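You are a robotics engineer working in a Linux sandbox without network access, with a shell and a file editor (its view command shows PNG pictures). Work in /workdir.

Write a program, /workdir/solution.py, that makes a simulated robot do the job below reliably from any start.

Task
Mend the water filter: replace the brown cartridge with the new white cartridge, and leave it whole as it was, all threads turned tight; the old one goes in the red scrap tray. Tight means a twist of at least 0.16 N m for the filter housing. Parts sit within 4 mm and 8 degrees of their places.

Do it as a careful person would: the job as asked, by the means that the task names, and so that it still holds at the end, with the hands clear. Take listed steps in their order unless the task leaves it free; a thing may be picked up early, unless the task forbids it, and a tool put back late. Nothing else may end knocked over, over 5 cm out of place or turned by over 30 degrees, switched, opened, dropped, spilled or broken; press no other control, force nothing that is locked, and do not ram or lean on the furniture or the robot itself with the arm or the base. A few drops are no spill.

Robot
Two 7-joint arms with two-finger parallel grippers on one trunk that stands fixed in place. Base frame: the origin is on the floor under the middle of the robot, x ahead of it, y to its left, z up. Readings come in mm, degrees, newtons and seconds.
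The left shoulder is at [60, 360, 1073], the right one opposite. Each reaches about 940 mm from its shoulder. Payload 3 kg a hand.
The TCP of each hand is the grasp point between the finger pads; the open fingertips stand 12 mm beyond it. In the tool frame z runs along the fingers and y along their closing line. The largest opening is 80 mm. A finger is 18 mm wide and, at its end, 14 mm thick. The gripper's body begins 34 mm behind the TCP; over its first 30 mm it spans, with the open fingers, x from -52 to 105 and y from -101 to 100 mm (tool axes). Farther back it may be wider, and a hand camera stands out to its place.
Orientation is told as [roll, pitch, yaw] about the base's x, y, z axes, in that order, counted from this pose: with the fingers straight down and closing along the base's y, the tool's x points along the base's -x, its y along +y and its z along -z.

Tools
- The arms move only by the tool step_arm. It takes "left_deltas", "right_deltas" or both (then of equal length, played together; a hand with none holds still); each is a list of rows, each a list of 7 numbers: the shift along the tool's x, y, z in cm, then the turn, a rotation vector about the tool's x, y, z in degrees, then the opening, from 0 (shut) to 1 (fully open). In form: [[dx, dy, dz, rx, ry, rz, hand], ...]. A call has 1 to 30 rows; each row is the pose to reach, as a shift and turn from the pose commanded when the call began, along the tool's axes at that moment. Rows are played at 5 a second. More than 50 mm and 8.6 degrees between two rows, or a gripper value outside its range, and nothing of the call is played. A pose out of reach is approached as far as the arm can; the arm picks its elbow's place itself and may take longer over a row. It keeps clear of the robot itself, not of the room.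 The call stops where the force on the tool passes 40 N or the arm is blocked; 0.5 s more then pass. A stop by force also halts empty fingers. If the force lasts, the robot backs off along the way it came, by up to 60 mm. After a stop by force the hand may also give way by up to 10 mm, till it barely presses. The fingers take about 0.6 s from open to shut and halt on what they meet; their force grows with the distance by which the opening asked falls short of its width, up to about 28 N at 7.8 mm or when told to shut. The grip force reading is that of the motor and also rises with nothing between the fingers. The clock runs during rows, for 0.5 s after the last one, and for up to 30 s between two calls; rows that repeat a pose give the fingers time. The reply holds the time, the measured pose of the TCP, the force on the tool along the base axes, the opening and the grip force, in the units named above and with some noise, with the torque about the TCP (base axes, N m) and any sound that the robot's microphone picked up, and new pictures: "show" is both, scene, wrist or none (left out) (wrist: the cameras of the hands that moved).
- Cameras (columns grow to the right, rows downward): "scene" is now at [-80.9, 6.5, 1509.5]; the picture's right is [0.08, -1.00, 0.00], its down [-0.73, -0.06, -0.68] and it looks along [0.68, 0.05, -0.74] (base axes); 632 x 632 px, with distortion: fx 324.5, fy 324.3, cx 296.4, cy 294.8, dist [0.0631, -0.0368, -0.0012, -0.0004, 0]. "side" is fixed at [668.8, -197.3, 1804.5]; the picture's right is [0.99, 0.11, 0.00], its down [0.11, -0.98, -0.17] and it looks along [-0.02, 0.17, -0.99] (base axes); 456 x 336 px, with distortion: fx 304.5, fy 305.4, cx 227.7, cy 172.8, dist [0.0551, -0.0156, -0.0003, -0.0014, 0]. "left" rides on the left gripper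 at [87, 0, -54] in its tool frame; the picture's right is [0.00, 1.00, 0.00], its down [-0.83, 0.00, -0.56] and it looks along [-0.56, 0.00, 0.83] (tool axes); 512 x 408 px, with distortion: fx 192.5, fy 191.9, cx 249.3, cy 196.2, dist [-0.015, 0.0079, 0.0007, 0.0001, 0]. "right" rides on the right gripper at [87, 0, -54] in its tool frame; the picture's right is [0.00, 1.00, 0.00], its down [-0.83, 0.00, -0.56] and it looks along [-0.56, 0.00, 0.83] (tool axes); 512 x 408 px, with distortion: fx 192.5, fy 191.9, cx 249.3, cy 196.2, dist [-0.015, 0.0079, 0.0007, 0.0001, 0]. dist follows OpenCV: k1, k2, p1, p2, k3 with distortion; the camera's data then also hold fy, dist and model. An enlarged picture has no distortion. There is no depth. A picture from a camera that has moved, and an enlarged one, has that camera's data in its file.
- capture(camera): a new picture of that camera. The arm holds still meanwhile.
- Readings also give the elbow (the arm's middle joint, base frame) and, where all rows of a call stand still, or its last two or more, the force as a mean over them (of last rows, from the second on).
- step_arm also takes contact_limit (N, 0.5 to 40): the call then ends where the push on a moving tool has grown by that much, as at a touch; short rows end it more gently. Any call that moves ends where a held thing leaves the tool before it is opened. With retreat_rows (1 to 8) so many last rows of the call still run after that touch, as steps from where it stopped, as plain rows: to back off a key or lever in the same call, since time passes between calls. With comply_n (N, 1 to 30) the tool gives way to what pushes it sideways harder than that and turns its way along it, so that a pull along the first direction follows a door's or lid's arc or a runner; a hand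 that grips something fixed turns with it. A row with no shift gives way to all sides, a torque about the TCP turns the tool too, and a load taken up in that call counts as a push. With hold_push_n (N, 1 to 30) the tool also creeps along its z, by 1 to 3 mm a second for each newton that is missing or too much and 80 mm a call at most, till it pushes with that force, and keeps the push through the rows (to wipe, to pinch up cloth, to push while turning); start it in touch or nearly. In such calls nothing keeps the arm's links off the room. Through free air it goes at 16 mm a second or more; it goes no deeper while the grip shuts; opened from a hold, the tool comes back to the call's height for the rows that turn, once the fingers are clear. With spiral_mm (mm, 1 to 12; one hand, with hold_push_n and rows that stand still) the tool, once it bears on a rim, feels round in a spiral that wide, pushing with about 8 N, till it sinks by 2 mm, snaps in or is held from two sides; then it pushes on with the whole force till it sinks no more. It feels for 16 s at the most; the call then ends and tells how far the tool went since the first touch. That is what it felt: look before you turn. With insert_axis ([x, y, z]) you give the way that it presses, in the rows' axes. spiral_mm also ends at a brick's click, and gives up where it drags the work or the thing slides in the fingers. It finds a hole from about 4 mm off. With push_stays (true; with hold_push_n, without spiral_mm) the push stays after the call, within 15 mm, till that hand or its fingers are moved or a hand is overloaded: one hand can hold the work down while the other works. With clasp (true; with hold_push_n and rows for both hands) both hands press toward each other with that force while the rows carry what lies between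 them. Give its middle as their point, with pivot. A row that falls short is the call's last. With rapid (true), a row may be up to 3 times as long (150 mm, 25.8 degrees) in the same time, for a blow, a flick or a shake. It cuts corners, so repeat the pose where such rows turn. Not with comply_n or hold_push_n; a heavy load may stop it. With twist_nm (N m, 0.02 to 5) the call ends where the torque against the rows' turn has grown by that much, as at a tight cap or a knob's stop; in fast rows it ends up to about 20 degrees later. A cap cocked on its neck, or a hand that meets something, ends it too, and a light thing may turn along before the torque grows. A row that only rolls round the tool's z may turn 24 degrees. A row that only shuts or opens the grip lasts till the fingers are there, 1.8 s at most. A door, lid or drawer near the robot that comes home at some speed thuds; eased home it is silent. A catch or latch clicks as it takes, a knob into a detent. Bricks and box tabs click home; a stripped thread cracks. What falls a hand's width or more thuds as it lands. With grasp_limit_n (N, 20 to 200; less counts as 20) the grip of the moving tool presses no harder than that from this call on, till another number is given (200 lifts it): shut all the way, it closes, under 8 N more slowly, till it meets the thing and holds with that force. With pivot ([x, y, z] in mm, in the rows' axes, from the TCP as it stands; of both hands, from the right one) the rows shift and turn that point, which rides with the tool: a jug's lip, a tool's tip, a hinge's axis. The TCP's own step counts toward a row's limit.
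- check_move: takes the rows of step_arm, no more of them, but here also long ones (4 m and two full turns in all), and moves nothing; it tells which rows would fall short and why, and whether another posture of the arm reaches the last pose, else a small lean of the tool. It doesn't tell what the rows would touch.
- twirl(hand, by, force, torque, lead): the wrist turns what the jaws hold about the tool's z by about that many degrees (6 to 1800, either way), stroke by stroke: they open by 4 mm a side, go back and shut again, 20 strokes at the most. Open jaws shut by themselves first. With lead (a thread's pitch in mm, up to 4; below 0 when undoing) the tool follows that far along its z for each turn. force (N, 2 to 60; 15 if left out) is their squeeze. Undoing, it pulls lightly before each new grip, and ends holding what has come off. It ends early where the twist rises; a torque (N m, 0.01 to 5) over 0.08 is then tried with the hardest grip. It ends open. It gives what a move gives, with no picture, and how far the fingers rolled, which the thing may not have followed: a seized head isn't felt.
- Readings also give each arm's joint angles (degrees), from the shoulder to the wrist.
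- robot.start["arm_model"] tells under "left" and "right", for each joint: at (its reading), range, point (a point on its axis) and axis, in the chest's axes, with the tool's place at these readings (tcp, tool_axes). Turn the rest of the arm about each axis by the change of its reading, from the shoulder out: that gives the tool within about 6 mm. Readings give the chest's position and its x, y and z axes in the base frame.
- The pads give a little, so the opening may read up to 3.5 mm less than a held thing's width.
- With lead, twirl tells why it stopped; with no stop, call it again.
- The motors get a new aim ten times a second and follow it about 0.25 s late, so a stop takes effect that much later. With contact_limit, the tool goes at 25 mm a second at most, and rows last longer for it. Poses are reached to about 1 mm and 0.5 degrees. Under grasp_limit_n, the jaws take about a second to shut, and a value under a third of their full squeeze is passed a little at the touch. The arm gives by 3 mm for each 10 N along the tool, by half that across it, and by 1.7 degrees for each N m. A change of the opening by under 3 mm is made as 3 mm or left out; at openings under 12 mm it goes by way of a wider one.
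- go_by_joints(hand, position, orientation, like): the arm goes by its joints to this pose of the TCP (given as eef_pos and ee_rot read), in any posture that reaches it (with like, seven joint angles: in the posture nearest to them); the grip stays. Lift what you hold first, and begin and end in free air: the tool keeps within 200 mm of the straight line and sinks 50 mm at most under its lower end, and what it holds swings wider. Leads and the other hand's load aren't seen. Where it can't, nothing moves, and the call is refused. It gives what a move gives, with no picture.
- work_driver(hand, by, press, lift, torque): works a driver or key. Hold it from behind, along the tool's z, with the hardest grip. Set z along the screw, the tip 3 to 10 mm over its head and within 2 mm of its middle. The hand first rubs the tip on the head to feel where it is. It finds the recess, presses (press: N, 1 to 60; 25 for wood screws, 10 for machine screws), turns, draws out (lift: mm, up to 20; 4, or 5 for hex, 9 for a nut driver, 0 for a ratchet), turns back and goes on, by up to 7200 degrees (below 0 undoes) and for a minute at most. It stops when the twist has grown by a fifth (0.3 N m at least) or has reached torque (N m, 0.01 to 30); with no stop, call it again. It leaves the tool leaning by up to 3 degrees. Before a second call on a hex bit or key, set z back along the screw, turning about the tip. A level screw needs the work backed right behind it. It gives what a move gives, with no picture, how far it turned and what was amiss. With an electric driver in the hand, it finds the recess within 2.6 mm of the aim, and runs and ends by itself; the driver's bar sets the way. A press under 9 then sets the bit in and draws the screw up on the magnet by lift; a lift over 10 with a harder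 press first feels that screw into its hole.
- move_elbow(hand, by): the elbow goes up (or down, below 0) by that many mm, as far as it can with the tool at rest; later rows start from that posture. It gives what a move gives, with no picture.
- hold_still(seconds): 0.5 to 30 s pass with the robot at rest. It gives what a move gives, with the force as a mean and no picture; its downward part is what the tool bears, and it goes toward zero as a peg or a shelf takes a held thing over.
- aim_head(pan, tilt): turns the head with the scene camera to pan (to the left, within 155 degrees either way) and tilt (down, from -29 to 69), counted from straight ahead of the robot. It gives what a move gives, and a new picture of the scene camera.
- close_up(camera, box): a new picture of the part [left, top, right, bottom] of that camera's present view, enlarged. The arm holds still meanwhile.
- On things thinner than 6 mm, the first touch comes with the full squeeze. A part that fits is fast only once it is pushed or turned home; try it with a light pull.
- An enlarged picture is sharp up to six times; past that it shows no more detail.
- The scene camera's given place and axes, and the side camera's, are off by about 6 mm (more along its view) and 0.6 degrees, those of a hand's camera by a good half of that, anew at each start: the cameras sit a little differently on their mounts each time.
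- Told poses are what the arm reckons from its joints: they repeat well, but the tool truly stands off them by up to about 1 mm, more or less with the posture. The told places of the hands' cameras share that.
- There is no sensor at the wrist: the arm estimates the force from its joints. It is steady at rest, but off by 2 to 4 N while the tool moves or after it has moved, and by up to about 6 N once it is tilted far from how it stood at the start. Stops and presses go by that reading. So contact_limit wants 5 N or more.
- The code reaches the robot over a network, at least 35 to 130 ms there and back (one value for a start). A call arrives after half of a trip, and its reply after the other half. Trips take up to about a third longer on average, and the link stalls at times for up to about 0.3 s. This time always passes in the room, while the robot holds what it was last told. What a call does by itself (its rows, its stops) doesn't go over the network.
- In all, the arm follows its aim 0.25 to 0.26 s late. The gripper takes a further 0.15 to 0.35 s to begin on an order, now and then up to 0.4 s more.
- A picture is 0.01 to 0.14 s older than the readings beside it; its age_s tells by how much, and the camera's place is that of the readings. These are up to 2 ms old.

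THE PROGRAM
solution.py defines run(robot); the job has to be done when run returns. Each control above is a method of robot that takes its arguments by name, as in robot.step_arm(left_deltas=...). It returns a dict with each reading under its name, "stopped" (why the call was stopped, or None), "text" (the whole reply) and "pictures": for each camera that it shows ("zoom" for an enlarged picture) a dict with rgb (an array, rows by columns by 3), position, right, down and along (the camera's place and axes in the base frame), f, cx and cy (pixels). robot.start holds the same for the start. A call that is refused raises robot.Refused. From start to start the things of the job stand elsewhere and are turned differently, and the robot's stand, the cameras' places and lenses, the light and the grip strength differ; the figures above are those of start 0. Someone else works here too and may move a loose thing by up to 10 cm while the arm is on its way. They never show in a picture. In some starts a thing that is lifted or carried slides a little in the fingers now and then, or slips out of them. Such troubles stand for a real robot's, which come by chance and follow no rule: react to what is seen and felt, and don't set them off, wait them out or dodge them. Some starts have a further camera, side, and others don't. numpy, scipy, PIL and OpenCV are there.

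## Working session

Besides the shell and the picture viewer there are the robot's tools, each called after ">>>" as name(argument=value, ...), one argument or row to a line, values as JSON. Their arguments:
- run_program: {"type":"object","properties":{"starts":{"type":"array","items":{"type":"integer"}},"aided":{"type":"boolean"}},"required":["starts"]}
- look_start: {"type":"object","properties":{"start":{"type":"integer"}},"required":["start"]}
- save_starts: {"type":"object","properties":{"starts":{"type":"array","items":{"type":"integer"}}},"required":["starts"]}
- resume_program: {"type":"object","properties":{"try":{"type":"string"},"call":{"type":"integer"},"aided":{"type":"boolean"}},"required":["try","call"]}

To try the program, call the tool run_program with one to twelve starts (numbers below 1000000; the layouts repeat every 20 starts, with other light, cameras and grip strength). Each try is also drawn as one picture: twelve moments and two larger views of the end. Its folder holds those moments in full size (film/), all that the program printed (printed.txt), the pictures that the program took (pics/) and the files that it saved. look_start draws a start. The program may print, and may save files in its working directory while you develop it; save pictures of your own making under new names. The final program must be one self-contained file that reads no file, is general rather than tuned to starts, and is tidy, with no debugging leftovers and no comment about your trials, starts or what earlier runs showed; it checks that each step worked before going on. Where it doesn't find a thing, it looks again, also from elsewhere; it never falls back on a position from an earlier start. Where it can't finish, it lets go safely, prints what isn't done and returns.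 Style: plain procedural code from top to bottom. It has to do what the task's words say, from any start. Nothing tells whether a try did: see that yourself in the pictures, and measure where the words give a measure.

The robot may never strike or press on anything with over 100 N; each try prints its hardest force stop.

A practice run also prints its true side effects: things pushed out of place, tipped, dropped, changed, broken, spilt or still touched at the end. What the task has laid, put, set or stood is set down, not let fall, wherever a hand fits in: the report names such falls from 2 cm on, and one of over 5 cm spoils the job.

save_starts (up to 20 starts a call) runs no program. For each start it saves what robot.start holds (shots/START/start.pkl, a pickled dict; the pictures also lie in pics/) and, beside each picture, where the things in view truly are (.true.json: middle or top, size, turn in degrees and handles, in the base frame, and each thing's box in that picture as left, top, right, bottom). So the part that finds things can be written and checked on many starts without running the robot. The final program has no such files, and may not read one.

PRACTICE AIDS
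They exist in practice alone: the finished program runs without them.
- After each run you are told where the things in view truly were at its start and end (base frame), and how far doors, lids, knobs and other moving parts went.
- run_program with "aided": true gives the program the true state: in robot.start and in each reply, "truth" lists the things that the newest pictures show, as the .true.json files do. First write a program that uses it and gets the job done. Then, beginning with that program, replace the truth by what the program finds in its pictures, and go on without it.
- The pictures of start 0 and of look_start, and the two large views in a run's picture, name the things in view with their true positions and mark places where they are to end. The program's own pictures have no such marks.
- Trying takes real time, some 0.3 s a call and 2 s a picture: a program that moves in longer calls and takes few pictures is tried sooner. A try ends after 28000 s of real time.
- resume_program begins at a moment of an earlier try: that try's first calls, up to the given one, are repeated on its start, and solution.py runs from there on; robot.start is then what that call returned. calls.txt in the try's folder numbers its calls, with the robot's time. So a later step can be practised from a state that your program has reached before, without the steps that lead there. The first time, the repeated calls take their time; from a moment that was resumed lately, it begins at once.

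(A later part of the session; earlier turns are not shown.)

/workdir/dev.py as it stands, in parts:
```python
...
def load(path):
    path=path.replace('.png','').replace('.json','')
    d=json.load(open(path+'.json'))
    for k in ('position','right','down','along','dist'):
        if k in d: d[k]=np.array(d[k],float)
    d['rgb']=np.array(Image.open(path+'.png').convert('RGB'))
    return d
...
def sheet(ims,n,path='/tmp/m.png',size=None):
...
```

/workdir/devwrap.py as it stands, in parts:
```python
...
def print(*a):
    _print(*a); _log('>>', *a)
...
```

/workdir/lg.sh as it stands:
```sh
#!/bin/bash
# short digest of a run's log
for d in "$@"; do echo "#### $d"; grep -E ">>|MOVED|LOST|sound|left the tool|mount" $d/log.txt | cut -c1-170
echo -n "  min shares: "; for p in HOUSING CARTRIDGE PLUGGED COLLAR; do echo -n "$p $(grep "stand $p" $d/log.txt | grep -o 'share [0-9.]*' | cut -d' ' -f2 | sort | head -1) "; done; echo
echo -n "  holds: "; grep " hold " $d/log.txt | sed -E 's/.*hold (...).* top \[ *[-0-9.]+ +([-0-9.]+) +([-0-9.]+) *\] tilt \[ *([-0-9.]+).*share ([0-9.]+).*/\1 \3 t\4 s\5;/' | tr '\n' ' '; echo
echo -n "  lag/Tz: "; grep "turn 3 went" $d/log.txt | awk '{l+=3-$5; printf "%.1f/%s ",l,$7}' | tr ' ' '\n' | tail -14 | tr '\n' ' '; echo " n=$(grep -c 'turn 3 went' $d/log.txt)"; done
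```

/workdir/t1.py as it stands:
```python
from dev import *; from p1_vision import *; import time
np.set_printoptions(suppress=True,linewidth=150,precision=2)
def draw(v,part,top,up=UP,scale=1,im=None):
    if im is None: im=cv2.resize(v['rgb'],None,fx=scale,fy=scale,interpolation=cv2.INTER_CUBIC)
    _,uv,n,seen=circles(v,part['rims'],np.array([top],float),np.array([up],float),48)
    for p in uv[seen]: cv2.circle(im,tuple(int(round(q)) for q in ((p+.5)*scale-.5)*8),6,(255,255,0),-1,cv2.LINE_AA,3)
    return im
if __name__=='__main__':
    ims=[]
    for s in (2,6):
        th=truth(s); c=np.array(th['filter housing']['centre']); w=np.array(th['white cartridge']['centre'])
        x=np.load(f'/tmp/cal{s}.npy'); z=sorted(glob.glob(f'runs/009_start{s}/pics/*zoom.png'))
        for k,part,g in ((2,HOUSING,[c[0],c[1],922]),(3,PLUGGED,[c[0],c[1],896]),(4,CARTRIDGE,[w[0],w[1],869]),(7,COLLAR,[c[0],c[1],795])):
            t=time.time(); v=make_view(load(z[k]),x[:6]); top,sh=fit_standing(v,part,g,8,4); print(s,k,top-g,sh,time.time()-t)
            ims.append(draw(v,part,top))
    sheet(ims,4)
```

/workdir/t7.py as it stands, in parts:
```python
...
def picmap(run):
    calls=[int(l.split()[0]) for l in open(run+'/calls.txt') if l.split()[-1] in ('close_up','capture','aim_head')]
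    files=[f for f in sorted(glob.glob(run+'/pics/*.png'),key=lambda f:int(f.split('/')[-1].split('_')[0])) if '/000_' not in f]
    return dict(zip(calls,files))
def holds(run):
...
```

>>> run_program(
  starts=[1,2,3,5,6,9,12,13,14,15,16,17],
  aided=true,
)

```text
start 1: the program ran to its end; ended at 416 s after 316 calls; force stops 0; side effects: none; picture: runs/014_start1/film.png
truly, at the start (base frame, mm): water filter base middle [734.0, -31.0, 815.0], turned -98.0 degrees; white cartridge middle [754.0, 229.0, 811.0], turned -80.0 degrees; cartridge stopper middle [732.0, 15.0, 899.0], turned -98.0 degrees; filter housing middle [732.0, 15.0, 852.0], turned -98.0 degrees; brown cartridge middle [732.0, 15.0, 838.0], turned -98.0 degrees; filter scrap top [724.0, -345.0, 754.0], turned -106.0 degrees; red scrap tray middle [724.0, -345.0, 767.0], turned -106.0 degrees; water filter leaflet middle [949.0, -281.0, 883.0], turned -91.0 degrees; teal tray middle [754.0, 229.0, 756.0], turned -80.0 degrees
truly, at the end (base frame, mm): water filter base middle [735.0, -30.0, 815.0], turned -98.0 degrees; white cartridge middle [732.0, 15.0, 838.0], turned -61.0 degrees; cartridge stopper middle [733.0, 15.0, 899.0], turned -65.0 degrees; filter housing middle [732.0, 15.0, 852.0], turned 163.0 degrees; brown cartridge middle [721.0, -345.0, 811.0], turned -123.0 degrees; filter scrap top [724.0, -345.0, 754.0], turned -106.0 degrees
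Could not take the housing off: the housing slipped out.
Could not take the housing off: the housing does not show clearly.
Could not set the new cartridge on the filter: the new cartridge slipped out.
The housing is tight, at a twist of about 0.31 N m.
The filter is mended.

start 2: the program ran to its end; ended at 366 s after 273 calls; force stops 0; side effects: none; picture: runs/014_start2/film.png
truly, at the start (base frame, mm): water filter base middle [676.0, -76.0, 815.0], turned -156.0 degrees; white cartridge middle [696.0, 169.0, 811.0], turned -78.0 degrees; cartridge stopper middle [713.0, -50.0, 899.0], turned -156.0 degrees; filter housing middle [713.0, -50.0, 852.0], turned -156.0 degrees; brown cartridge middle [713.0, -50.0, 838.0], turned -156.0 degrees; filter scrap top [671.0, -323.0, 754.0], turned -66.0 degrees; teal tray middle [696.0, 169.0, 756.0], turned -78.0 degrees; red scrap tray middle [671.0, -323.0, 767.0], turned -66.0 degrees
truly, at the end (base frame, mm): water filter base middle [676.0, -75.0, 815.0], turned -155.0 degrees; white cartridge middle [713.0, -49.0, 838.0], turned -91.0 degrees; cartridge stopper middle [713.0, -49.0, 899.0], turned -155.0 degrees; filter housing middle [713.0, -48.0, 852.0], turned -62.0 degrees; brown cartridge middle [668.0, -323.0, 811.0], turned -156.0 degrees; filter scrap top [671.0, -323.0, 754.0], turned -66.0 degrees
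The housing is tight, at a twist of about 0.27 N m.
The filter is mended.

start 3: the program ran to its end; ended at 110 s after 76 calls; force stops 0; side effects: filter housing is still touched; picture: runs/014_start3/film.png
truly, at the start (base frame, mm): water filter base middle [735.0, 8.0, 815.0], turned -93.0 degrees; white cartridge middle [714.0, 278.0, 811.0], turned -103.0 degrees; cartridge stopper middle [729.0, 52.0, 899.0], turned -93.0 degrees; filter housing middle [729.0, 52.0, 852.0], turned -93.0 degrees; brown cartridge middle [729.0, 52.0, 838.0], turned -93.0 degrees; filter scrap top [708.0, -236.0, 754.0], turned -71.0 degrees; teal tray middle [714.0, 278.0, 756.0], turned -103.0 degrees
truly, at the end (base frame, mm): water filter base middle [735.0, 8.0, 815.0], turned -93.0 degrees; white cartridge middle [714.0, 278.0, 811.0], turned -103.0 degrees; cartridge stopper middle [729.0, 53.0, 899.0], turned -93.0 degrees; filter housing middle [623.0, 156.0, 971.0], turned 6.0 degrees; brown cartridge middle [729.0, 53.0, 838.0], turned -93.0 degrees; filter scrap top [708.0, -236.0, 754.0], turned -71.0 degrees; teal tray middle [714.0, 278.0, 756.0], turned -103.0 degrees
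Could not take the housing off: there is no room for the housing.
Could not take the housing off: there is no room for the housing.
Could not take the housing off: there is no room for the housing.
Not done: take the housing off; move the stopper to the new cartridge; put the old cartridge in the red tray; set the new cartridge on the filter; put the housing back; screw the housing tight; take the hands clear.

start 5: the program ran to its end; ended at 344 s after 256 calls; force stops 0; side effects: none; picture: runs/014_start5/film.png
truly, at the start (base frame, mm): water filter base middle [669.0, 41.0, 815.0], turned -107.0 degrees; white cartridge middle [683.0, 320.0, 811.0], turned -104.0 degrees; cartridge stopper middle [674.0, 86.0, 899.0], turned -107.0 degrees; filter housing middle [674.0, 86.0, 852.0], turned -107.0 degrees; brown cartridge middle [674.0, 86.0, 838.0], turned -107.0 degrees; filter scrap top [680.0, -213.0, 754.0], turned -99.0 degrees; teal tray middle [683.0, 320.0, 756.0], turned -104.0 degrees; red scrap tray middle [680.0, -213.0, 767.0], turned -99.0 degrees
truly, at the end (base frame, mm): water filter base middle [669.0, 40.0, 815.0], turned -109.0 degrees; white cartridge middle [676.0, 84.0, 838.0], turned -106.0 degrees; cartridge stopper middle [676.0, 84.0, 899.0], turned -126.0 degrees; filter housing middle [676.0, 84.0, 852.0], turned -13.0 degrees; brown cartridge middle [678.0, -213.0, 811.0], turned -137.0 degrees; filter scrap top [680.0, -213.0, 754.0], turned -99.0 degrees
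The housing is tight, at a twist of about 0.35 N m.
The filter is mended.

start 6: the program ran to its end; ended at 360 s after 270 calls; force stops 0; side effects: none; picture: runs/014_start6/film.png
truly, at the start (base frame, mm): water filter base middle [578.0, 17.0, 815.0], turned -73.0 degrees; white cartridge middle [613.0, 339.0, 811.0], turned -105.0 degrees; cartridge stopper middle [557.0, 57.0, 899.0], turned -73.0 degrees; filter housing middle [557.0, 57.0, 852.0], turned -73.0 degrees; brown cartridge middle [557.0, 57.0, 838.0], turned -73.0 degrees; filter scrap top [607.0, -232.0, 754.0], turned -77.0 degrees; red scrap tray middle [607.0, -232.0, 767.0], turned -77.0 degrees; water filter leaflet middle [822.0, -159.0, 883.0], turned -87.0 degrees
truly, at the end (base frame, mm): water filter base middle [576.0, 17.0, 815.0], turned -75.0 degrees; white cartridge middle [557.0, 57.0, 838.0], turned -92.0 degrees; cartridge stopper middle [557.0, 57.0, 899.0], turned -60.0 degrees; filter housing middle [556.0, 58.0, 852.0], turned 21.0 degrees; brown cartridge middle [607.0, -232.0, 811.0], turned -44.0 degrees; filter scrap top [607.0, -232.0, 754.0], turned -77.0 degrees; teal tray middle [613.0, 339.0, 756.0], turned -105.0 degrees; red scrap tray middle [607.0, -232.0, 767.0], turned -77.0 degrees
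Could not set the new cartridge on the filter: the new cartridge slipped out.
The housing is tight, at a twist of about 0.53 N m.
The filter is mended.

start 9: the program ran to its end; ended at 346 s after 264 calls; force stops 0; side effects: none; picture: runs/014_start9/film.png
truly, at the start (base frame, mm): water filter base middle [669.0, 36.0, 815.0], turned -50.0 degrees; white cartridge middle [655.0, 330.0, 811.0], turned -102.0 degrees; cartridge stopper middle [633.0, 65.0, 899.0], turned -50.0 degrees; filter housing middle [633.0, 65.0, 852.0], turned -50.0 degrees; brown cartridge middle [633.0, 65.0, 838.0], turned -50.0 degrees; filter scrap top [667.0, -205.0, 754.0], turned -92.0 degrees; teal tray middle [655.0, 330.0, 756.0], turned -102.0 degrees; red scrap tray middle [667.0, -205.0, 767.0], turned -92.0 degrees
truly, at the end (base frame, mm): water filter base middle [669.0, 37.0, 815.0], turned -51.0 degrees; white cartridge middle [634.0, 65.0, 838.0], turned -103.0 degrees; cartridge stopper middle [635.0, 66.0, 899.0], turned -50.0 degrees; filter housing middle [634.0, 66.0, 852.0], turned 44.0 degrees; brown cartridge middle [665.0, -205.0, 811.0], turned -52.0 degrees; filter scrap top [667.0, -205.0, 754.0], turned -92.0 degrees
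The housing is tight, at a twist of about 0.51 N m.
The filter is mended.

start 12: the program ran to its end; ended at 387 s after 306 calls; force stops 0; side effects: none; picture: runs/014_start12/film.png
truly, at the start (base frame, mm): water filter base middle [564.0, 12.0, 815.0], turned -100.0 degrees; white cartridge middle [618.0, 296.0, 811.0], turned -122.0 degrees; cartridge stopper middle [563.0, 57.0, 899.0], turned -100.0 degrees; filter housing middle [563.0, 57.0, 852.0], turned -100.0 degrees; brown cartridge middle [563.0, 57.0, 838.0], turned -100.0 degrees; filter scrap top [563.0, -234.0, 754.0], turned -74.0 degrees; water filter leaflet middle [788.0, -171.0, 883.0], turned -86.0 degrees; teal tray middle [618.0, 296.0, 756.0], turned -122.0 degrees; red scrap tray middle [563.0, -234.0, 767.0], turned -74.0 degrees
truly, at the end (base frame, mm): water filter base middle [564.0, 12.0, 815.0], turned -101.0 degrees; white cartridge middle [564.0, 57.0, 838.0], turned -93.0 degrees; cartridge stopper middle [565.0, 57.0, 899.0], turned -129.0 degrees; filter housing middle [564.0, 58.0, 852.0], turned -4.0 degrees; brown cartridge middle [563.0, -234.0, 811.0], turned -129.0 degrees; filter scrap top [564.0, -234.0, 754.0], turned -74.0 degrees; red scrap tray middle [564.0, -234.0, 767.0], turned -74.0 degrees; teal tray middle [618.0, 296.0, 756.0], turned -122.0 degrees
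The housing is tight, at a twist of about 0.34 N m.
The filter is mended.

start 13: the program ran to its end; ended at 364 s after 261 calls; force stops 0; side effects: none; picture: runs/014_start13/film.png
truly, at the start (base frame, mm): water filter base middle [641.0, 48.0, 815.0], turned -90.0 degrees; white cartridge middle [722.0, 331.0, 811.0], turned -69.0 degrees; cartridge stopper middle [632.0, 93.0, 899.0], turned -90.0 degrees; filter housing middle [632.0, 93.0, 852.0], turned -90.0 degrees; brown cartridge middle [632.0, 93.0, 838.0], turned -90.0 degrees; filter scrap top [652.0, -182.0, 754.0], turned -91.0 degrees; red scrap tray middle [652.0, -182.0, 767.0], turned -91.0 degrees; teal tray middle [722.0, 331.0, 756.0], turned -69.0 degrees
truly, at the end (base frame, mm): water filter base middle [640.0, 49.0, 815.0], turned -91.0 degrees; white cartridge middle [633.0, 94.0, 838.0], turned -56.0 degrees; cartridge stopper middle [633.0, 94.0, 899.0], turned -61.0 degrees; filter housing middle [632.0, 94.0, 852.0], turned 6.0 degrees; brown cartridge middle [650.0, -183.0, 811.0], turned -120.0 degrees; filter scrap top [652.0, -182.0, 754.0], turned -91.0 degrees
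The housing is tight, at a twist of about 0.33 N m.
The filter is mended.

start 14: the program ran to its end; ended at 345 s after 253 calls; force stops 0; side effects: none; picture: runs/014_start14/film.png
truly, at the start (base frame, mm): water filter base middle [731.0, 12.0, 815.0], turned -78.0 degrees; white cartridge middle [757.0, 330.0, 811.0], turned -87.0 degrees; cartridge stopper middle [713.0, 54.0, 899.0], turned -78.0 degrees; filter housing middle [713.0, 54.0, 852.0], turned -78.0 degrees; brown cartridge middle [713.0, 54.0, 838.0], turned -78.0 degrees; filter scrap top [705.0, -242.0, 754.0], turned -69.0 degrees; red scrap tray middle [705.0, -242.0, 767.0], turned -69.0 degrees; teal tray middle [757.0, 330.0, 756.0], turned -87.0 degrees
truly, at the end (base frame, mm): water filter base middle [731.0, 13.0, 815.0], turned -79.0 degrees; white cartridge middle [715.0, 55.0, 838.0], turned -88.0 degrees; cartridge stopper middle [715.0, 55.0, 899.0], turned -65.0 degrees; filter housing middle [714.0, 55.0, 852.0], turned 19.0 degrees; brown cartridge middle [702.0, -242.0, 811.0], turned -49.0 degrees; filter scrap top [705.0, -242.0, 754.0], turned -69.0 degrees
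The housing is tight, at a twist of about 0.30 N m.
The filter is mended.

start 15: the program ran to its end; ended at 353 s after 259 calls; force stops 0; side effects: none; picture: runs/014_start15/film.png
truly, at the start (base frame, mm): water filter base middle [568.0, 51.0, 815.0], turned -58.0 degrees; white cartridge middle [615.0, 300.0, 811.0], turned -108.0 degrees; cartridge stopper middle [537.0, 85.0, 899.0], turned -58.0 degrees; filter housing middle [537.0, 85.0, 852.0], turned -58.0 degrees; brown cartridge middle [537.0, 85.0, 838.0], turned -58.0 degrees; filter scrap top [617.0, -221.0, 754.0], turned -70.0 degrees; water filter leaflet middle [821.0, -179.0, 883.0], turned -88.0 degrees; red scrap tray middle [617.0, -221.0, 767.0], turned -70.0 degrees; teal tray middle [615.0, 300.0, 756.0], turned -108.0 degrees
truly, at the end (base frame, mm): water filter base middle [568.0, 52.0, 815.0], turned -58.0 degrees; white cartridge middle [538.0, 85.0, 838.0], turned -108.0 degrees; cartridge stopper middle [538.0, 85.0, 899.0], turned -58.0 degrees; filter housing middle [537.0, 85.0, 852.0], turned 38.0 degrees; brown cartridge middle [616.0, -222.0, 811.0], turned -43.0 degrees; filter scrap top [617.0, -221.0, 754.0], turned -70.0 degrees; red scrap tray middle [617.0, -221.0, 767.0], turned -70.0 degrees; teal tray middle [615.0, 300.0, 756.0], turned -108.0 degrees
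The housing is tight, at a twist of about 0.42 N m.
The filter is mended.

start 16: the program ran to its end; ended at 352 s after 260 calls; force stops 0; side effects: none; picture: runs/014_start16/film.png
truly, at the start (base frame, mm): water filter base middle [605.0, 17.0, 815.0], turned -127.0 degrees; white cartridge middle [637.0, 328.0, 811.0], turned -78.0 degrees; cartridge stopper middle [625.0, 57.0, 899.0], turned -127.0 degrees; filter housing middle [625.0, 57.0, 852.0], turned -127.0 degrees; brown cartridge middle [625.0, 57.0, 838.0], turned -127.0 degrees; filter scrap top [626.0, -230.0, 754.0], turned -73.0 degrees; red scrap tray middle [626.0, -230.0, 767.0], turned -73.0 degrees; water filter leaflet middle [905.0, -144.0, 883.0], turned -93.0 degrees; teal tray middle [637.0, 328.0, 756.0], turned -78.0 degrees
truly, at the end (base frame, mm): water filter base middle [604.0, 17.0, 815.0], turned -127.0 degrees; white cartridge middle [624.0, 58.0, 838.0], turned -78.0 degrees; cartridge stopper middle [624.0, 58.0, 899.0], turned -127.0 degrees; filter housing middle [625.0, 58.0, 852.0], turned -32.0 degrees; brown cartridge middle [623.0, -229.0, 811.0], turned -127.0 degrees; filter scrap top [626.0, -229.0, 754.0], turned -73.0 degrees; teal tray middle [637.0, 328.0, 756.0], turned -78.0 degrees; red scrap tray middle [626.0, -229.0, 767.0], turned -73.0 degrees
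The housing is tight, at a twist of about 0.32 N m.
The filter is mended.

start 17: the program ran to its end; ended at 347 s after 270 calls; force stops 0; side effects: none; picture: runs/014_start17/film.png
truly, at the start (base frame, mm): water filter base middle [724.0, 2.0, 815.0], turned -107.0 degrees; white cartridge middle [720.0, 287.0, 811.0], turned -127.0 degrees; cartridge stopper middle [729.0, 47.0, 899.0], turned -107.0 degrees; filter housing middle [729.0, 47.0, 852.0], turned -107.0 degrees; brown cartridge middle [729.0, 47.0, 838.0], turned -107.0 degrees; filter scrap top [690.0, -279.0, 754.0], turned -107.0 degrees; teal tray middle [720.0, 287.0, 756.0], turned -127.0 degrees; red scrap tray middle [690.0, -279.0, 767.0], turned -107.0 degrees
truly, at the end (base frame, mm): water filter base middle [724.0, 2.0, 815.0], turned -110.0 degrees; white cartridge middle [732.0, 47.0, 838.0], turned -115.0 degrees; cartridge stopper middle [732.0, 47.0, 899.0], turned -124.0 degrees; filter housing middle [731.0, 47.0, 852.0], turned -13.0 degrees; brown cartridge middle [687.0, -278.0, 811.0], turned -122.0 degrees; filter scrap top [691.0, -279.0, 754.0], turned -107.0 degrees
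The housing is tight, at a twist of about 0.36 N m.
The filter is mended.
```

```bash
cd /workdir && ./lg.sh runs/014_* | cut -c1-260 | grep -v "mount \["
```

```text
#### runs/014_start1
[64]   stop 104.5 stopped in row 5 (left hand): the held thing left the tool; the commanded pose i
[67]   MOVED 108.3 cartridge stopper [732.  15. 900.] [739.  11. 901.] tilt 4 yaw -97.0
[67]   MOVED 108.3 brown cartridge [732.  15. 839.] [735.  13. 840.] tilt 4 yaw -97.0
[68]   LOST state [('white car', [754.0, 229.0, 811.0], 0), ('cartridge', [739.0, 11.0, 901.0], 4), ('filter ho', [740.0, 12.0, 863.0], 4), ('brown car', [735.0, 13.0, 84
[68] >> Could not take the housing off: the housing slipped out.
[84] >> Could not take the housing off: the housing does not show clearly.
[106]   MOVED 145.4 cartridge stopper [739.  11. 901.] [731.  15. 899.] tilt 0 yaw -95.0
[106]   MOVED 145.4 brown cartridge [735.  13. 840.] [732.  15. 838.] tilt 0 yaw -97.0
[199]   stop 260.9 stopped in row 5 (left hand): the held thing left the tool; the commanded pose i
[199]   let go new cartridge 260.9 foot [752.8 230.6 818.2] [0.7, 0.7, -2.3] LOST
[202]   MOVED 264.7 cartridge stopper [755. 229. 872.] [754. 232. 872.] tilt 0 yaw -82.0
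[203]   LOST state [('white car', [754.0, 232.0, 811.0], 0), ('cartridge', [754.0, 232.0, 872.0], 0), ('filter ho', [625.0, 99.0, 820.0], 0), ('brown car', [721.0, -345.0
[203] >> Could not set the new cartridge on the filter: the new cartridge slipped out.
[311] >> The housing is tight, at a twist of about 0.31 N m.
[316] >> The filter is mended.
  min shares: HOUSING 0.37 CARTRIDGE 0.81 PLUGGED 0.61 COLLAR 0.86 
  holds: HOU -21.7 t-1.3 s0.49; HOU -21.8 t0. s0.45; STO -0.7 t0.1 s0.96; STO 0.3 t0.1 s0.97; CAR 1.6 t0.4 s0.53; CAR 10. t-0.2 s0.88; CAR 10.6 t0.2 s0.93; CAR 10.4 t-0.1 s0.85; PLU -10. t0.5 s0.66; PLU -10.4 t-0.1 s0.66; HOU -23.3 t-0.1 s0.69; HOU -23.7 t0.1 
  lag/Tz: 0.0/-0.05 -0.2/-0.04 0.0/0.01 0.2/0.00 0.0/0.00 0.1/0.00 0.1/0.00 0.1/0.06 0.2/0.12 0.4/0.19 0.5/0.25 0.3/0.19 0.4/0.20 0.7/0.16  n=24
#### runs/014_start12
[206]   stop 284.0 stopped in row 3 (left hand): the torque grew by the amount asked; the commanded
[301] >> The housing is tight, at a twist of about 0.34 N m.
[306] >> The filter is mended.
  min shares: HOUSING 0.77 CARTRIDGE 0.76 PLUGGED 0.69 COLLAR 0.88 
  holds: HOU -23.7 t0.3 s0.83; HOU -23.4 t-0.1 s0.77; STO -1.1 t0.2 s0.96; STO -0.9 t0.8 s0.98; CAR -23.7 t0.6 s0.85; CAR -23.3 t-0.2 s0.78; PLU -9.6 t0.8 s0.78; PLU -9.9 t0.2 s0.76; HOU -23.8 t0.1 s0.84; HOU -23.2 t-0. s0.82; 
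  lag/Tz: 0.2/-0.15 0.3/0.04 0.1/-0.22 -0.0/-0.08 -0.1/-0.04 0.2/-0.06 0.3/0.23 0.2/0.15 0.5/-0.03 0.6/0.19 0.5/0.22 0.3/0.39 0.3/0.20 0.8/0.48  n=71
#### runs/014_start13
[256] >> The housing is tight, at a twist of about 0.33 N m.
[261] >> The filter is mended.
  min shares: HOUSING 0.84 CARTRIDGE 0.70 PLUGGED 0.70 COLLAR 0.77 
  holds: HOU -23.3 t-0.9 s0.91; HOU -22.9 t0.3 s0.98; STO -0.2 t-0.3 s0.97; STO 0.1 t0.2 s0.97; CAR -23.8 t0.5 s0.86; CAR -23.2 t-0.7 s0.81; PLU -10.6 t-0.4 s0.58; PLU -10.5 t0.1 s0.65; HOU -23.8 t-0.1 s0.94; HOU -24. t-0.4 s0.82; 
  lag/Tz: -0.2/0.03 0.1/-0.04 -0.0/-0.16 0.2/-0.08 0.1/-0.01 -0.0/0.12 0.2/0.19 -0.1/0.27 0.1/0.32 0.3/0.13 0.4/0.16 0.2/0.23 0.4/0.22 0.8/0.38  n=26
#### runs/014_start14
[248] >> The housing is tight, at a twist of about 0.30 N m.
[253] >> The filter is mended.
  min shares: HOUSING 0.84 CARTRIDGE 0.73 PLUGGED 0.72 COLLAR 0.79 
  holds: HOU -22.5 t-0.8 s0.82; HOU -22.7 t-0. s0.84; STO 0.4 t-0.1 s0.92; STO 1.7 t0. s0.96; CAR -22.5 t0.5 s0.85; CAR -22.4 t0.1 s0.85; PLU -9. t0.6 s0.70; PLU -9.1 t0.2 s0.76; HOU -23.4 t-0.4 s0.80; HOU -22.7 t-0. s0.81; 
  lag/Tz: 0.2/-0.02 0.1/-0.11 0.1/0.08 0.2/0.15 0.2/0.04 0.4/0.03 0.1/0.03 0.4/0.12 0.5/0.12 0.5/0.19 0.6/0.36 0.7/0.25 0.6/0.26 0.6/0.40  n=25
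#### runs/014_start15
[254] >> The housing is tight, at a twist of about 0.42 N m.
[259] >> The filter is mended.
  min shares: HOUSING 0.79 CARTRIDGE 0.84 PLUGGED 0.72 COLLAR 0.82 
  holds: HOU -23.9 t1.5 s0.75; HOU -22.9 t-0.2 s0.76; STO -0.4 t0.5 s0.91; STO -0.3 t0.4 s0.93; CAR -23.2 t0.6 s0.86; CAR -23. t-0.1 s0.84; PLU -9.8 t0. s0.71; PLU -9.8 t0.3 s0.72; HOU -23.4 t-0.3 s0.77; HOU -23.3 t-0. s0.79; 
  lag/Tz: 0.2/0.07 0.2/0.05 0.1/0.00 0.1/0.06 0.3/0.16 0.2/0.20 0.4/0.28 0.3/0.26 0.2/0.25 0.6/0.25 0.5/0.31 0.6/0.34 0.5/0.38 1.0/0.63  n=25
#### runs/014_start16
[255] >> The housing is tight, at a twist of about 0.32 N m.
[260] >> The filter is mended.
  min shares: HOUSING 0.82 CARTRIDGE 0.75 PLUGGED 0.70 COLLAR 0.91 
  holds: HOU -23.1 t-0.3 s0.78; HOU -23.1 t0. s0.73; STO 0.2 t0.2 s0.94; STO 0. t0.8 s0.98; CAR -23.6 t0.4 s0.75; CAR -23.3 t-0.1 s0.75; PLU -10.2 t0.5 s0.73; PLU -9.6 t0.3 s0.75; HOU -23.5 t-0.4 s0.82; HOU -23.5 t-0.3 s0.85; 
  lag/Tz: 0.0/-0.11 -0.1/0.15 0.2/0.21 -0.2/0.16 -0.1/0.02 0.0/0.17 0.0/-0.04 0.4/0.12 0.4/0.30 0.2/0.27 0.6/0.27 0.6/0.18 0.4/0.34 0.8/0.25  n=25
#### runs/014_start17
[265] >> The housing is tight, at a twist of about 0.36 N m.
[269]   MOVED 343.1 white cartridge [729.  48. 838.] [732.  47. 838.] tilt 0 yaw -115.0
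[269]   MOVED 343.1 cartridge stopper [729.  48. 899.] [732.  47. 899.] tilt 0 yaw -124.0
[270] >> The filter is mended.
  min shares: HOUSING 0.77 CARTRIDGE 0.82 PLUGGED 0.66 COLLAR 0.86 
  holds: HOU -23.6 t-0. s0.76; HOU -23.7 t-0.4 s0.71; STO -1.1 t0.5 s0.87; STO -0.2 t0.2 s0.96; CAR -23.2 t0.4 s0.93; CAR -22.4 t0.1 s0.94; PLU -9.2 t0.4 s0.76; PLU -8.9 t0.3 s0.69; HOU -23.5 t-0.3 s0.73; HOU -23.1 t0.1 s0.82; 
  lag/Tz: 0.1/0.12 0.1/0.13 -0.1/0.01 0.3/0.01 0.2/0.09 0.2/0.06 0.4/0.10 0.5/0.04 0.5/0.11 0.5/0.16 0.4/0.22 0.5/0.25 0.6/0.18 1.0/0.35  n=26
#### runs/014_start2
[204]   stop 291.9 stopped in row 5 (left hand): the torque grew by the amount asked; the commanded
[268] >> The housing is tight, at a twist of about 0.27 N m.
[273] >> The filter is mended.
  min shares: HOUSING 0.79 CARTRIDGE 0.65 PLUGGED 0.67 COLLAR 0.84 
  holds: HOU -23.4 t-0. s0.75; HOU -22.8 t-0.1 s0.75; STO -1. t-0. s0.87; STO -1.1 t-0.4 s0.92; CAR -23.7 t0.5 s0.76; CAR -23.2 t-0.4 s0.73; PLU -10.6 t0.8 s0.50; PLU -10.2 t-0.2 s0.52; HOU -24.4 t-0.5 s0.74; HOU -24. t-0.3 s0.81; 
  lag/Tz: 0.3/0.11 0.4/0.16 0.3/0.21 0.4/0.08 0.6/0.01 0.2/0.14 0.3/0.22 0.5/0.25 0.7/0.38 0.6/0.47 1.0/0.48 1.0/0.54 0.9/0.47 0.8/0.46  n=49
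#### runs/014_start3
[74] >> Could not take the housing off: there is no room for the housing.
[75] >> Could not take the housing off: there is no room for the housing.
[76] >> Could not take the housing off: there is no room for the housing.
[76] >> Not done: take the housing off; move the stopper to the new cartridge; put the old cartridge in the red tray; set the new cartridge on the filter; put the housing
  min shares: HOUSING 0.83 CARTRIDGE  PLUGGED  COLLAR  
  holds: HOU -23.9 t-0.5 s0.84; 
  lag/Tz:  n=0
#### runs/014_start5
[251] >> The housing is tight, at a twist of about 0.35 N m.
[256] >> The filter is mended.
  min shares: HOUSING 0.78 CARTRIDGE 0.83 PLUGGED 0.70 COLLAR 0.81 
  holds: HOU -24. t0.2 s0.80; HOU -23.3 t-0.3 s0.80; STO -0.6 t0.2 s0.90; STO 1.7 t-0.2 s0.90; CAR -23.7 t0.3 s0.93; CAR -23.5 t-0.3 s0.81; PLU -9.3 t0.5 s0.73; PLU -9.3 t0.4 s0.80; HOU -24.4 t-0.2 s0.78; HOU -24. t-0.2 s0.80; 
  lag/Tz: 0.3/0.07 0.2/-0.20 0.3/-0.14 0.5/-0.03 0.5/0.03 0.6/0.11 0.7/0.24 0.4/0.14 0.7/0.07 0.7/0.18 0.7/0.34 0.8/0.22 1.0/0.18 1.1/0.33  n=26
#### runs/014_start6
[148]   stop 201.8 stopped in row 6 (left hand): the held thing left the tool; the commanded pose i
[148]   let go new cartridge 201.8 foot [612.  338.4 821.9] [-0.3, 1.2, -1.9] LOST
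[152]   LOST state [('white car', [613.0, 338.0, 811.0], 0), ('cartridge', [612.0, 338.0, 872.0], 0), ('filter ho', [495.0, 204.0, 820.0], 0), ('brown car', [607.0, -232.
[152] >> Could not set the new cartridge on the filter: the new cartridge slipped out.
[265] >> The housing is tight, at a twist of about 0.53 N m.
[270] >> The filter is mended.
  min shares: HOUSING 0.81 CARTRIDGE 0.83 PLUGGED 0.62 COLLAR 0.84 
  holds: HOU -22.4 t-0.1 s0.68; HOU -22.6 t0.1 s0.65; STO -0.4 t-0.1 s0.90; STO 0. t0.6 s0.97; CAR -23. t0.4 s0.92; CAR -22.7 t-0.5 s0.84; PLU -10.4 t0.5 s0.74; PLU -10.1 t-0. s0.73; HOU -24. t-0.4 s0.84; HOU -24.8 t-0.5 s0.72; 
  lag/Tz: 0.1/0.02 0.1/0.17 0.1/0.18 0.1/0.12 0.1/0.12 0.2/0.22 0.4/0.05 0.7/0.13 0.5/0.20 0.5/0.21 0.6/0.37 0.8/0.32 0.7/0.38 1.7/0.77  n=25
#### runs/014_start9
[259] >> The housing is tight, at a twist of about 0.51 N m.
[264] >> The filter is mended.
  min shares: HOUSING 0.73 CARTRIDGE 0.85 PLUGGED 0.66 COLLAR 0.88 
  holds: HOU -22.9 t0.4 s0.76; HOU -23. t0.1 s0.74; STO -0.7 t0.8 s0.96; STO -0.1 t-0.3 s0.96; CAR 5.2 t-0.3 s0.87; CAR 5.4 t-0. s0.88; CAR 5.6 t0.3 s0.81; PLU -9.2 t0.8 s0.68; PLU -8.5 t-0.5 s0.70; HOU -23.4 t-0.2 s0.80; HOU -23.8 t0.1 s0.77; 
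  lag/Tz: 0.2/-0.06 -0.2/-0.10 0.2/-0.04 -0.1/-0.10 -0.2/-0.03 0.0/0.07 0.2/0.06 0.0/0.14 0.3/0.21 0.3/0.23 0.5/0.22 0.3/0.26 0.5/0.27 1.2/0.68  n=25
```

```bash
cd /workdir && grep -v "turn " runs/014_start1/log.txt | sed -n 14,62p | cut -c1-200; grep -E "hold CART|grip old" runs/014_start9/log.txt | cut -c1-200; grep -E "spot|search" runs/014_start3/log.txt
```

```text
[48]   grip housing 78.0 54.9 [732.5, 15.4, 903.7] [0.2, -0.7, -0.7]
[55]   grip housing 88.5 56.0 [732.7, 15.5, 905.3] [-3.2, 1.7, 0.4]
[61]   grip housing 98.1 54.9 [733.0, 15.5, 906.4] [1.7, 0.9, 0.4]
[64]   stop 104.5 stopped in row 5 (left hand): the held thing left the tool; the commanded pose i
[67]   MOVED 108.3 cartridge stopper [732.  15. 900.] [739.  11. 901.] tilt 4 yaw -97.0
[67]   MOVED 108.3 brown cartridge [732.  15. 839.] [735.  13. 840.] tilt 4 yaw -97.0
[68]   LOST state [('white car', [754.0, 229.0, 811.0], 0), ('cartridge', [739.0, 11.0, 901.0], 4), ('filter ho', [740.0, 12.0, 863.0], 4), ('brown car', [735.0, 13.0, 840.0], 4)]
[68] >> Could not take the housing off: the housing slipped out.
[68] == take the housing off 108.3 wall 154
[70]   stand HOUSING [744.    8.7 930.7] d [11.  -6.7  8.7] share 0.39 score 0.32 err [ 4.  -3.3]
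[72]   search HOUSING [743.    5.4 922. ] 0.43
[74]   stand HOUSING [745.3  10.8 932.4] d [ 2.3  5.4 10.4] share 0.37 score 0.37 err [ 5.3 -1.2]
[76]   search HOUSING [743.    5.4 922. ] 0.48
[78]   stand HOUSING [745.4  10.8 932.5] d [ 2.4  5.4 10.5] share 0.40 score 0.38 err [ 5.4 -1.2]
[80]   search HOUSING [743.    5.4 922. ] 0.46
[82]   stand HOUSING [745.2  10.7 932.4] d [ 2.2  5.3 10.4] share 0.39 score 0.38 err [ 5.2 -1.3]
[84]   search HOUSING [743.    5.4 922. ] 0.48
[84] >> Could not take the housing off: the housing does not show clearly.
[84] == take the housing off 122.7 wall 169
[86]   stand HOUSING [745.5  10.6 932.7] d [ 2.5  5.2 10.7] share 0.38 score 0.37 err [ 5.5 -1.4]
[88]   search HOUSING [743.    5.4 922. ] 0.47
[90]   stand HOUSING [744.8  10.2 932. ] d [ 1.8  4.8 10. ] share 0.40 score 0.36 err [ 4.8 -1.8]
[92]   search HOUSING [743.    5.4 922. ] 0.46
[94]   stand HOUSING [744.9  10.5 932.6] d [ 2.   5.  10.6] share 0.39 score 0.36 err [ 4.9 -1.5]
[96]   search HOUSING [743.    5.4 922. ] 0.48
[98]   stand HOUSING [744.1  10.  932.1] d [ 1.2  4.6 10.1] share 0.41 score 0.34 err [ 4.1 -2. ]
[103]   grip housing 140.1 56.3 [743.2, 10.5, 908.3] [-0.9, 1.5, 2.3]
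[106]   MOVED 145.4 cartridge stopper [739.  11. 901.] [731.  15. 899.] tilt 0 yaw -95.0
[106]   MOVED 145.4 brown cartridge [735.  13. 840.] [732.  15. 838.] tilt 0 yaw -97.0
[106]   hold HOUSING top [ -0.5   1.8 -21.7] tilt [-1.3 -0.5] share 0.49 midz 1005.2 true [([741.0, 11.0, 1008.0], 3)]
[107]   search CARTRIDGE [751.3 228.6 869. ] 0.60
[107]   spot [622. 108. 750.]
[110]   search CARTRIDGE [751.3 228.6 869. ] 0.61
[110]   spot [622. 108. 750.]
[112]   hold HOUSING top [  0.    2.2 -21.8] tilt [ 0.  -0.5] share 0.45 midz 880.6 true [([622.0, 103.0, 883.0], 4)]
[117]   stop 159.3 stopped in row 8 (left hand): the force on the tool changed by as much as was as
[117]   let go housing 159.3 foot [622.6 108.2 749. ] [0.2, 1.8, 0.2] 
[121]   stand HOUSING [625.3 100.1 890.3] d [ 2.2 -7.3  0.3] share 0.83 score 0.48 err [0.3 1.1]
[123]   stand HOUSING [625.4  99.9 890.2] d [ 0.1 -0.2 -0.1] share 0.85 score 0.46 err [0.4 0.9]
[123] == move the stopper to the new cartridge 164.0 wall 225
[126]   stand PLUGGED [730.5  16.6 896.8] d [-1.5  1.3  0.8] share 0.61 score 0.40 err [-0.5  1.6]
[132]   grip stopper 174.2 16.8 [730.5, 16.7, 914.5] [1.2, 0.2, -0.5]
[134]   hold STOPPER top [-0.1  0.5 -0.7] tilt [0.1 0. ] share 0.96 midz 935.0 true [([731.0, 15.0, 935.0], 0)]
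[137]   stand CARTRIDGE [753.5 230.2 869. ] d [ 2.3  1.6 -0. ] share 0.84 score 0.77 err [-0.5  1.2]
[138]   hold STOPPER top [-0.1  0.4  0.3] tilt [ 0.1 -0. ] share 0.97 midz 912.0 true [([753.0, 228.0, 912.0], 0)]
[143]   stop 185.6 stopped in row 8 (left hand): the force on the tool changed by as much as was as
[143]   let go stopper 185.6 foot [753.6 230.5 856.7] [1.0, 0.4, 0.4] 
[147]   stand PLUGGED [753.2 230.7 870.9] d [-0.4  0.5  1.9] share 0.72 score 0.52 err [-0.8  1.7]
[147] == put the old cartridge in the red tray 188.8 wall 251
[128]   grip old cartridge 172.3 41.8 [634.8, 64.2, 871.6] [-0.8, 0.7, -0.4]
[130]   hold CARTRIDGE top [ 0.1 -1.2  5.2] tilt [-0.3 -0.3] share 0.87 midz 928.9 true [([634.0, 65.0, 929.0], 1)]
[132]   hold CARTRIDGE top [ 0.1 -0.6  5.4] tilt [-0.  -0.3] share 0.88 midz 958.3 true [([634.0, 65.0, 958.0], 1)]
[137]   hold CARTRIDGE top [ 0.1 -0.8  5.6] tilt [ 0.3 -0.3] share 0.81 midz 871.7 true [([663.0, -202.0, 872.0], 1)]
[2]   search HOUSING [740.  45. 922.] 0.43
[2]   search CARTRIDGE [720. 270. 869.] 0.60
[71]   search CARTRIDGE [710.9 276.5 869. ] 0.58
[71]   spot [622. 156. 750.]
[74]   search CARTRIDGE [710.9 276.5 869. ] 0.59
[75]   search CARTRIDGE [710.9 276.5 869. ] 0.59
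[76]   search CARTRIDGE [710.9 276.5 869. ] 0.59
```

```bash
cd /workdir && python - <<'EOF'
from t7 import *
pm=picmap('runs/014_start1'); pm3=picmap('runs/014_start3')
print({k:v[-14:] for k,v in pm.items() if 60<k<185})
fs=[pm[67],pm[min(k for k in pm if k>68)]]+[pm[n] for n,name,*_ in holds('runs/014_start1') if name=='CARTRIDGE'][:2]+[pm3[k] for k in sorted(pm3)[-4:-2]]
sheet([load(f)['rgb'] for f in fs],3)
EOF
```

```text
{67: 's/084_left.png', 68: '/085_scene.png', 70: 's/087_zoom.png', 72: 's/090_left.png', 74: 's/092_zoom.png', 76: 's/094_left.png', 78: 's/096_zoom.png', 80: 's/098_left.png', 82: 's/101_zoom.png', 84: 's/103_left.png', 86: 's/105_zoom.png', 88: 's/107_left.png', 90: 's/109_zoom.png', 92: 's/112_left.png', 94: 's/114_zoom.png', 96: 's/116_left.png', 98: 's/118_zoom.png', 106: 's/128_zoom.png', 107: 's/129_zoom.png', 110: 's/132_zoom.png', 112: 's/134_zoom.png', 121: 's/145_zoom.png', 123: 's/147_zoom.png', 126: 's/150_zoom.png', 134: 's/159_zoom.png', 137: 's/162_zoom.png', 138: 's/163_zoom.png', 147: 's/173_zoom.png', 150: 's/177_zoom.png', 152: 's/179_zoom.png', 154: 's/181_zoom.png', 156: 's/183_zoom.png', 158: 's/186_zoom.png', 160: 's/188_zoom.png', 170: 's/199_zoom.png', 172: 's/201_zoom.png', 174: 's/203_zoom.png', 175: '/204_right.png', 177: 's/207_zoom.png', 179: '/209_right.png', 180: 's/210_zoom.png'}
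```

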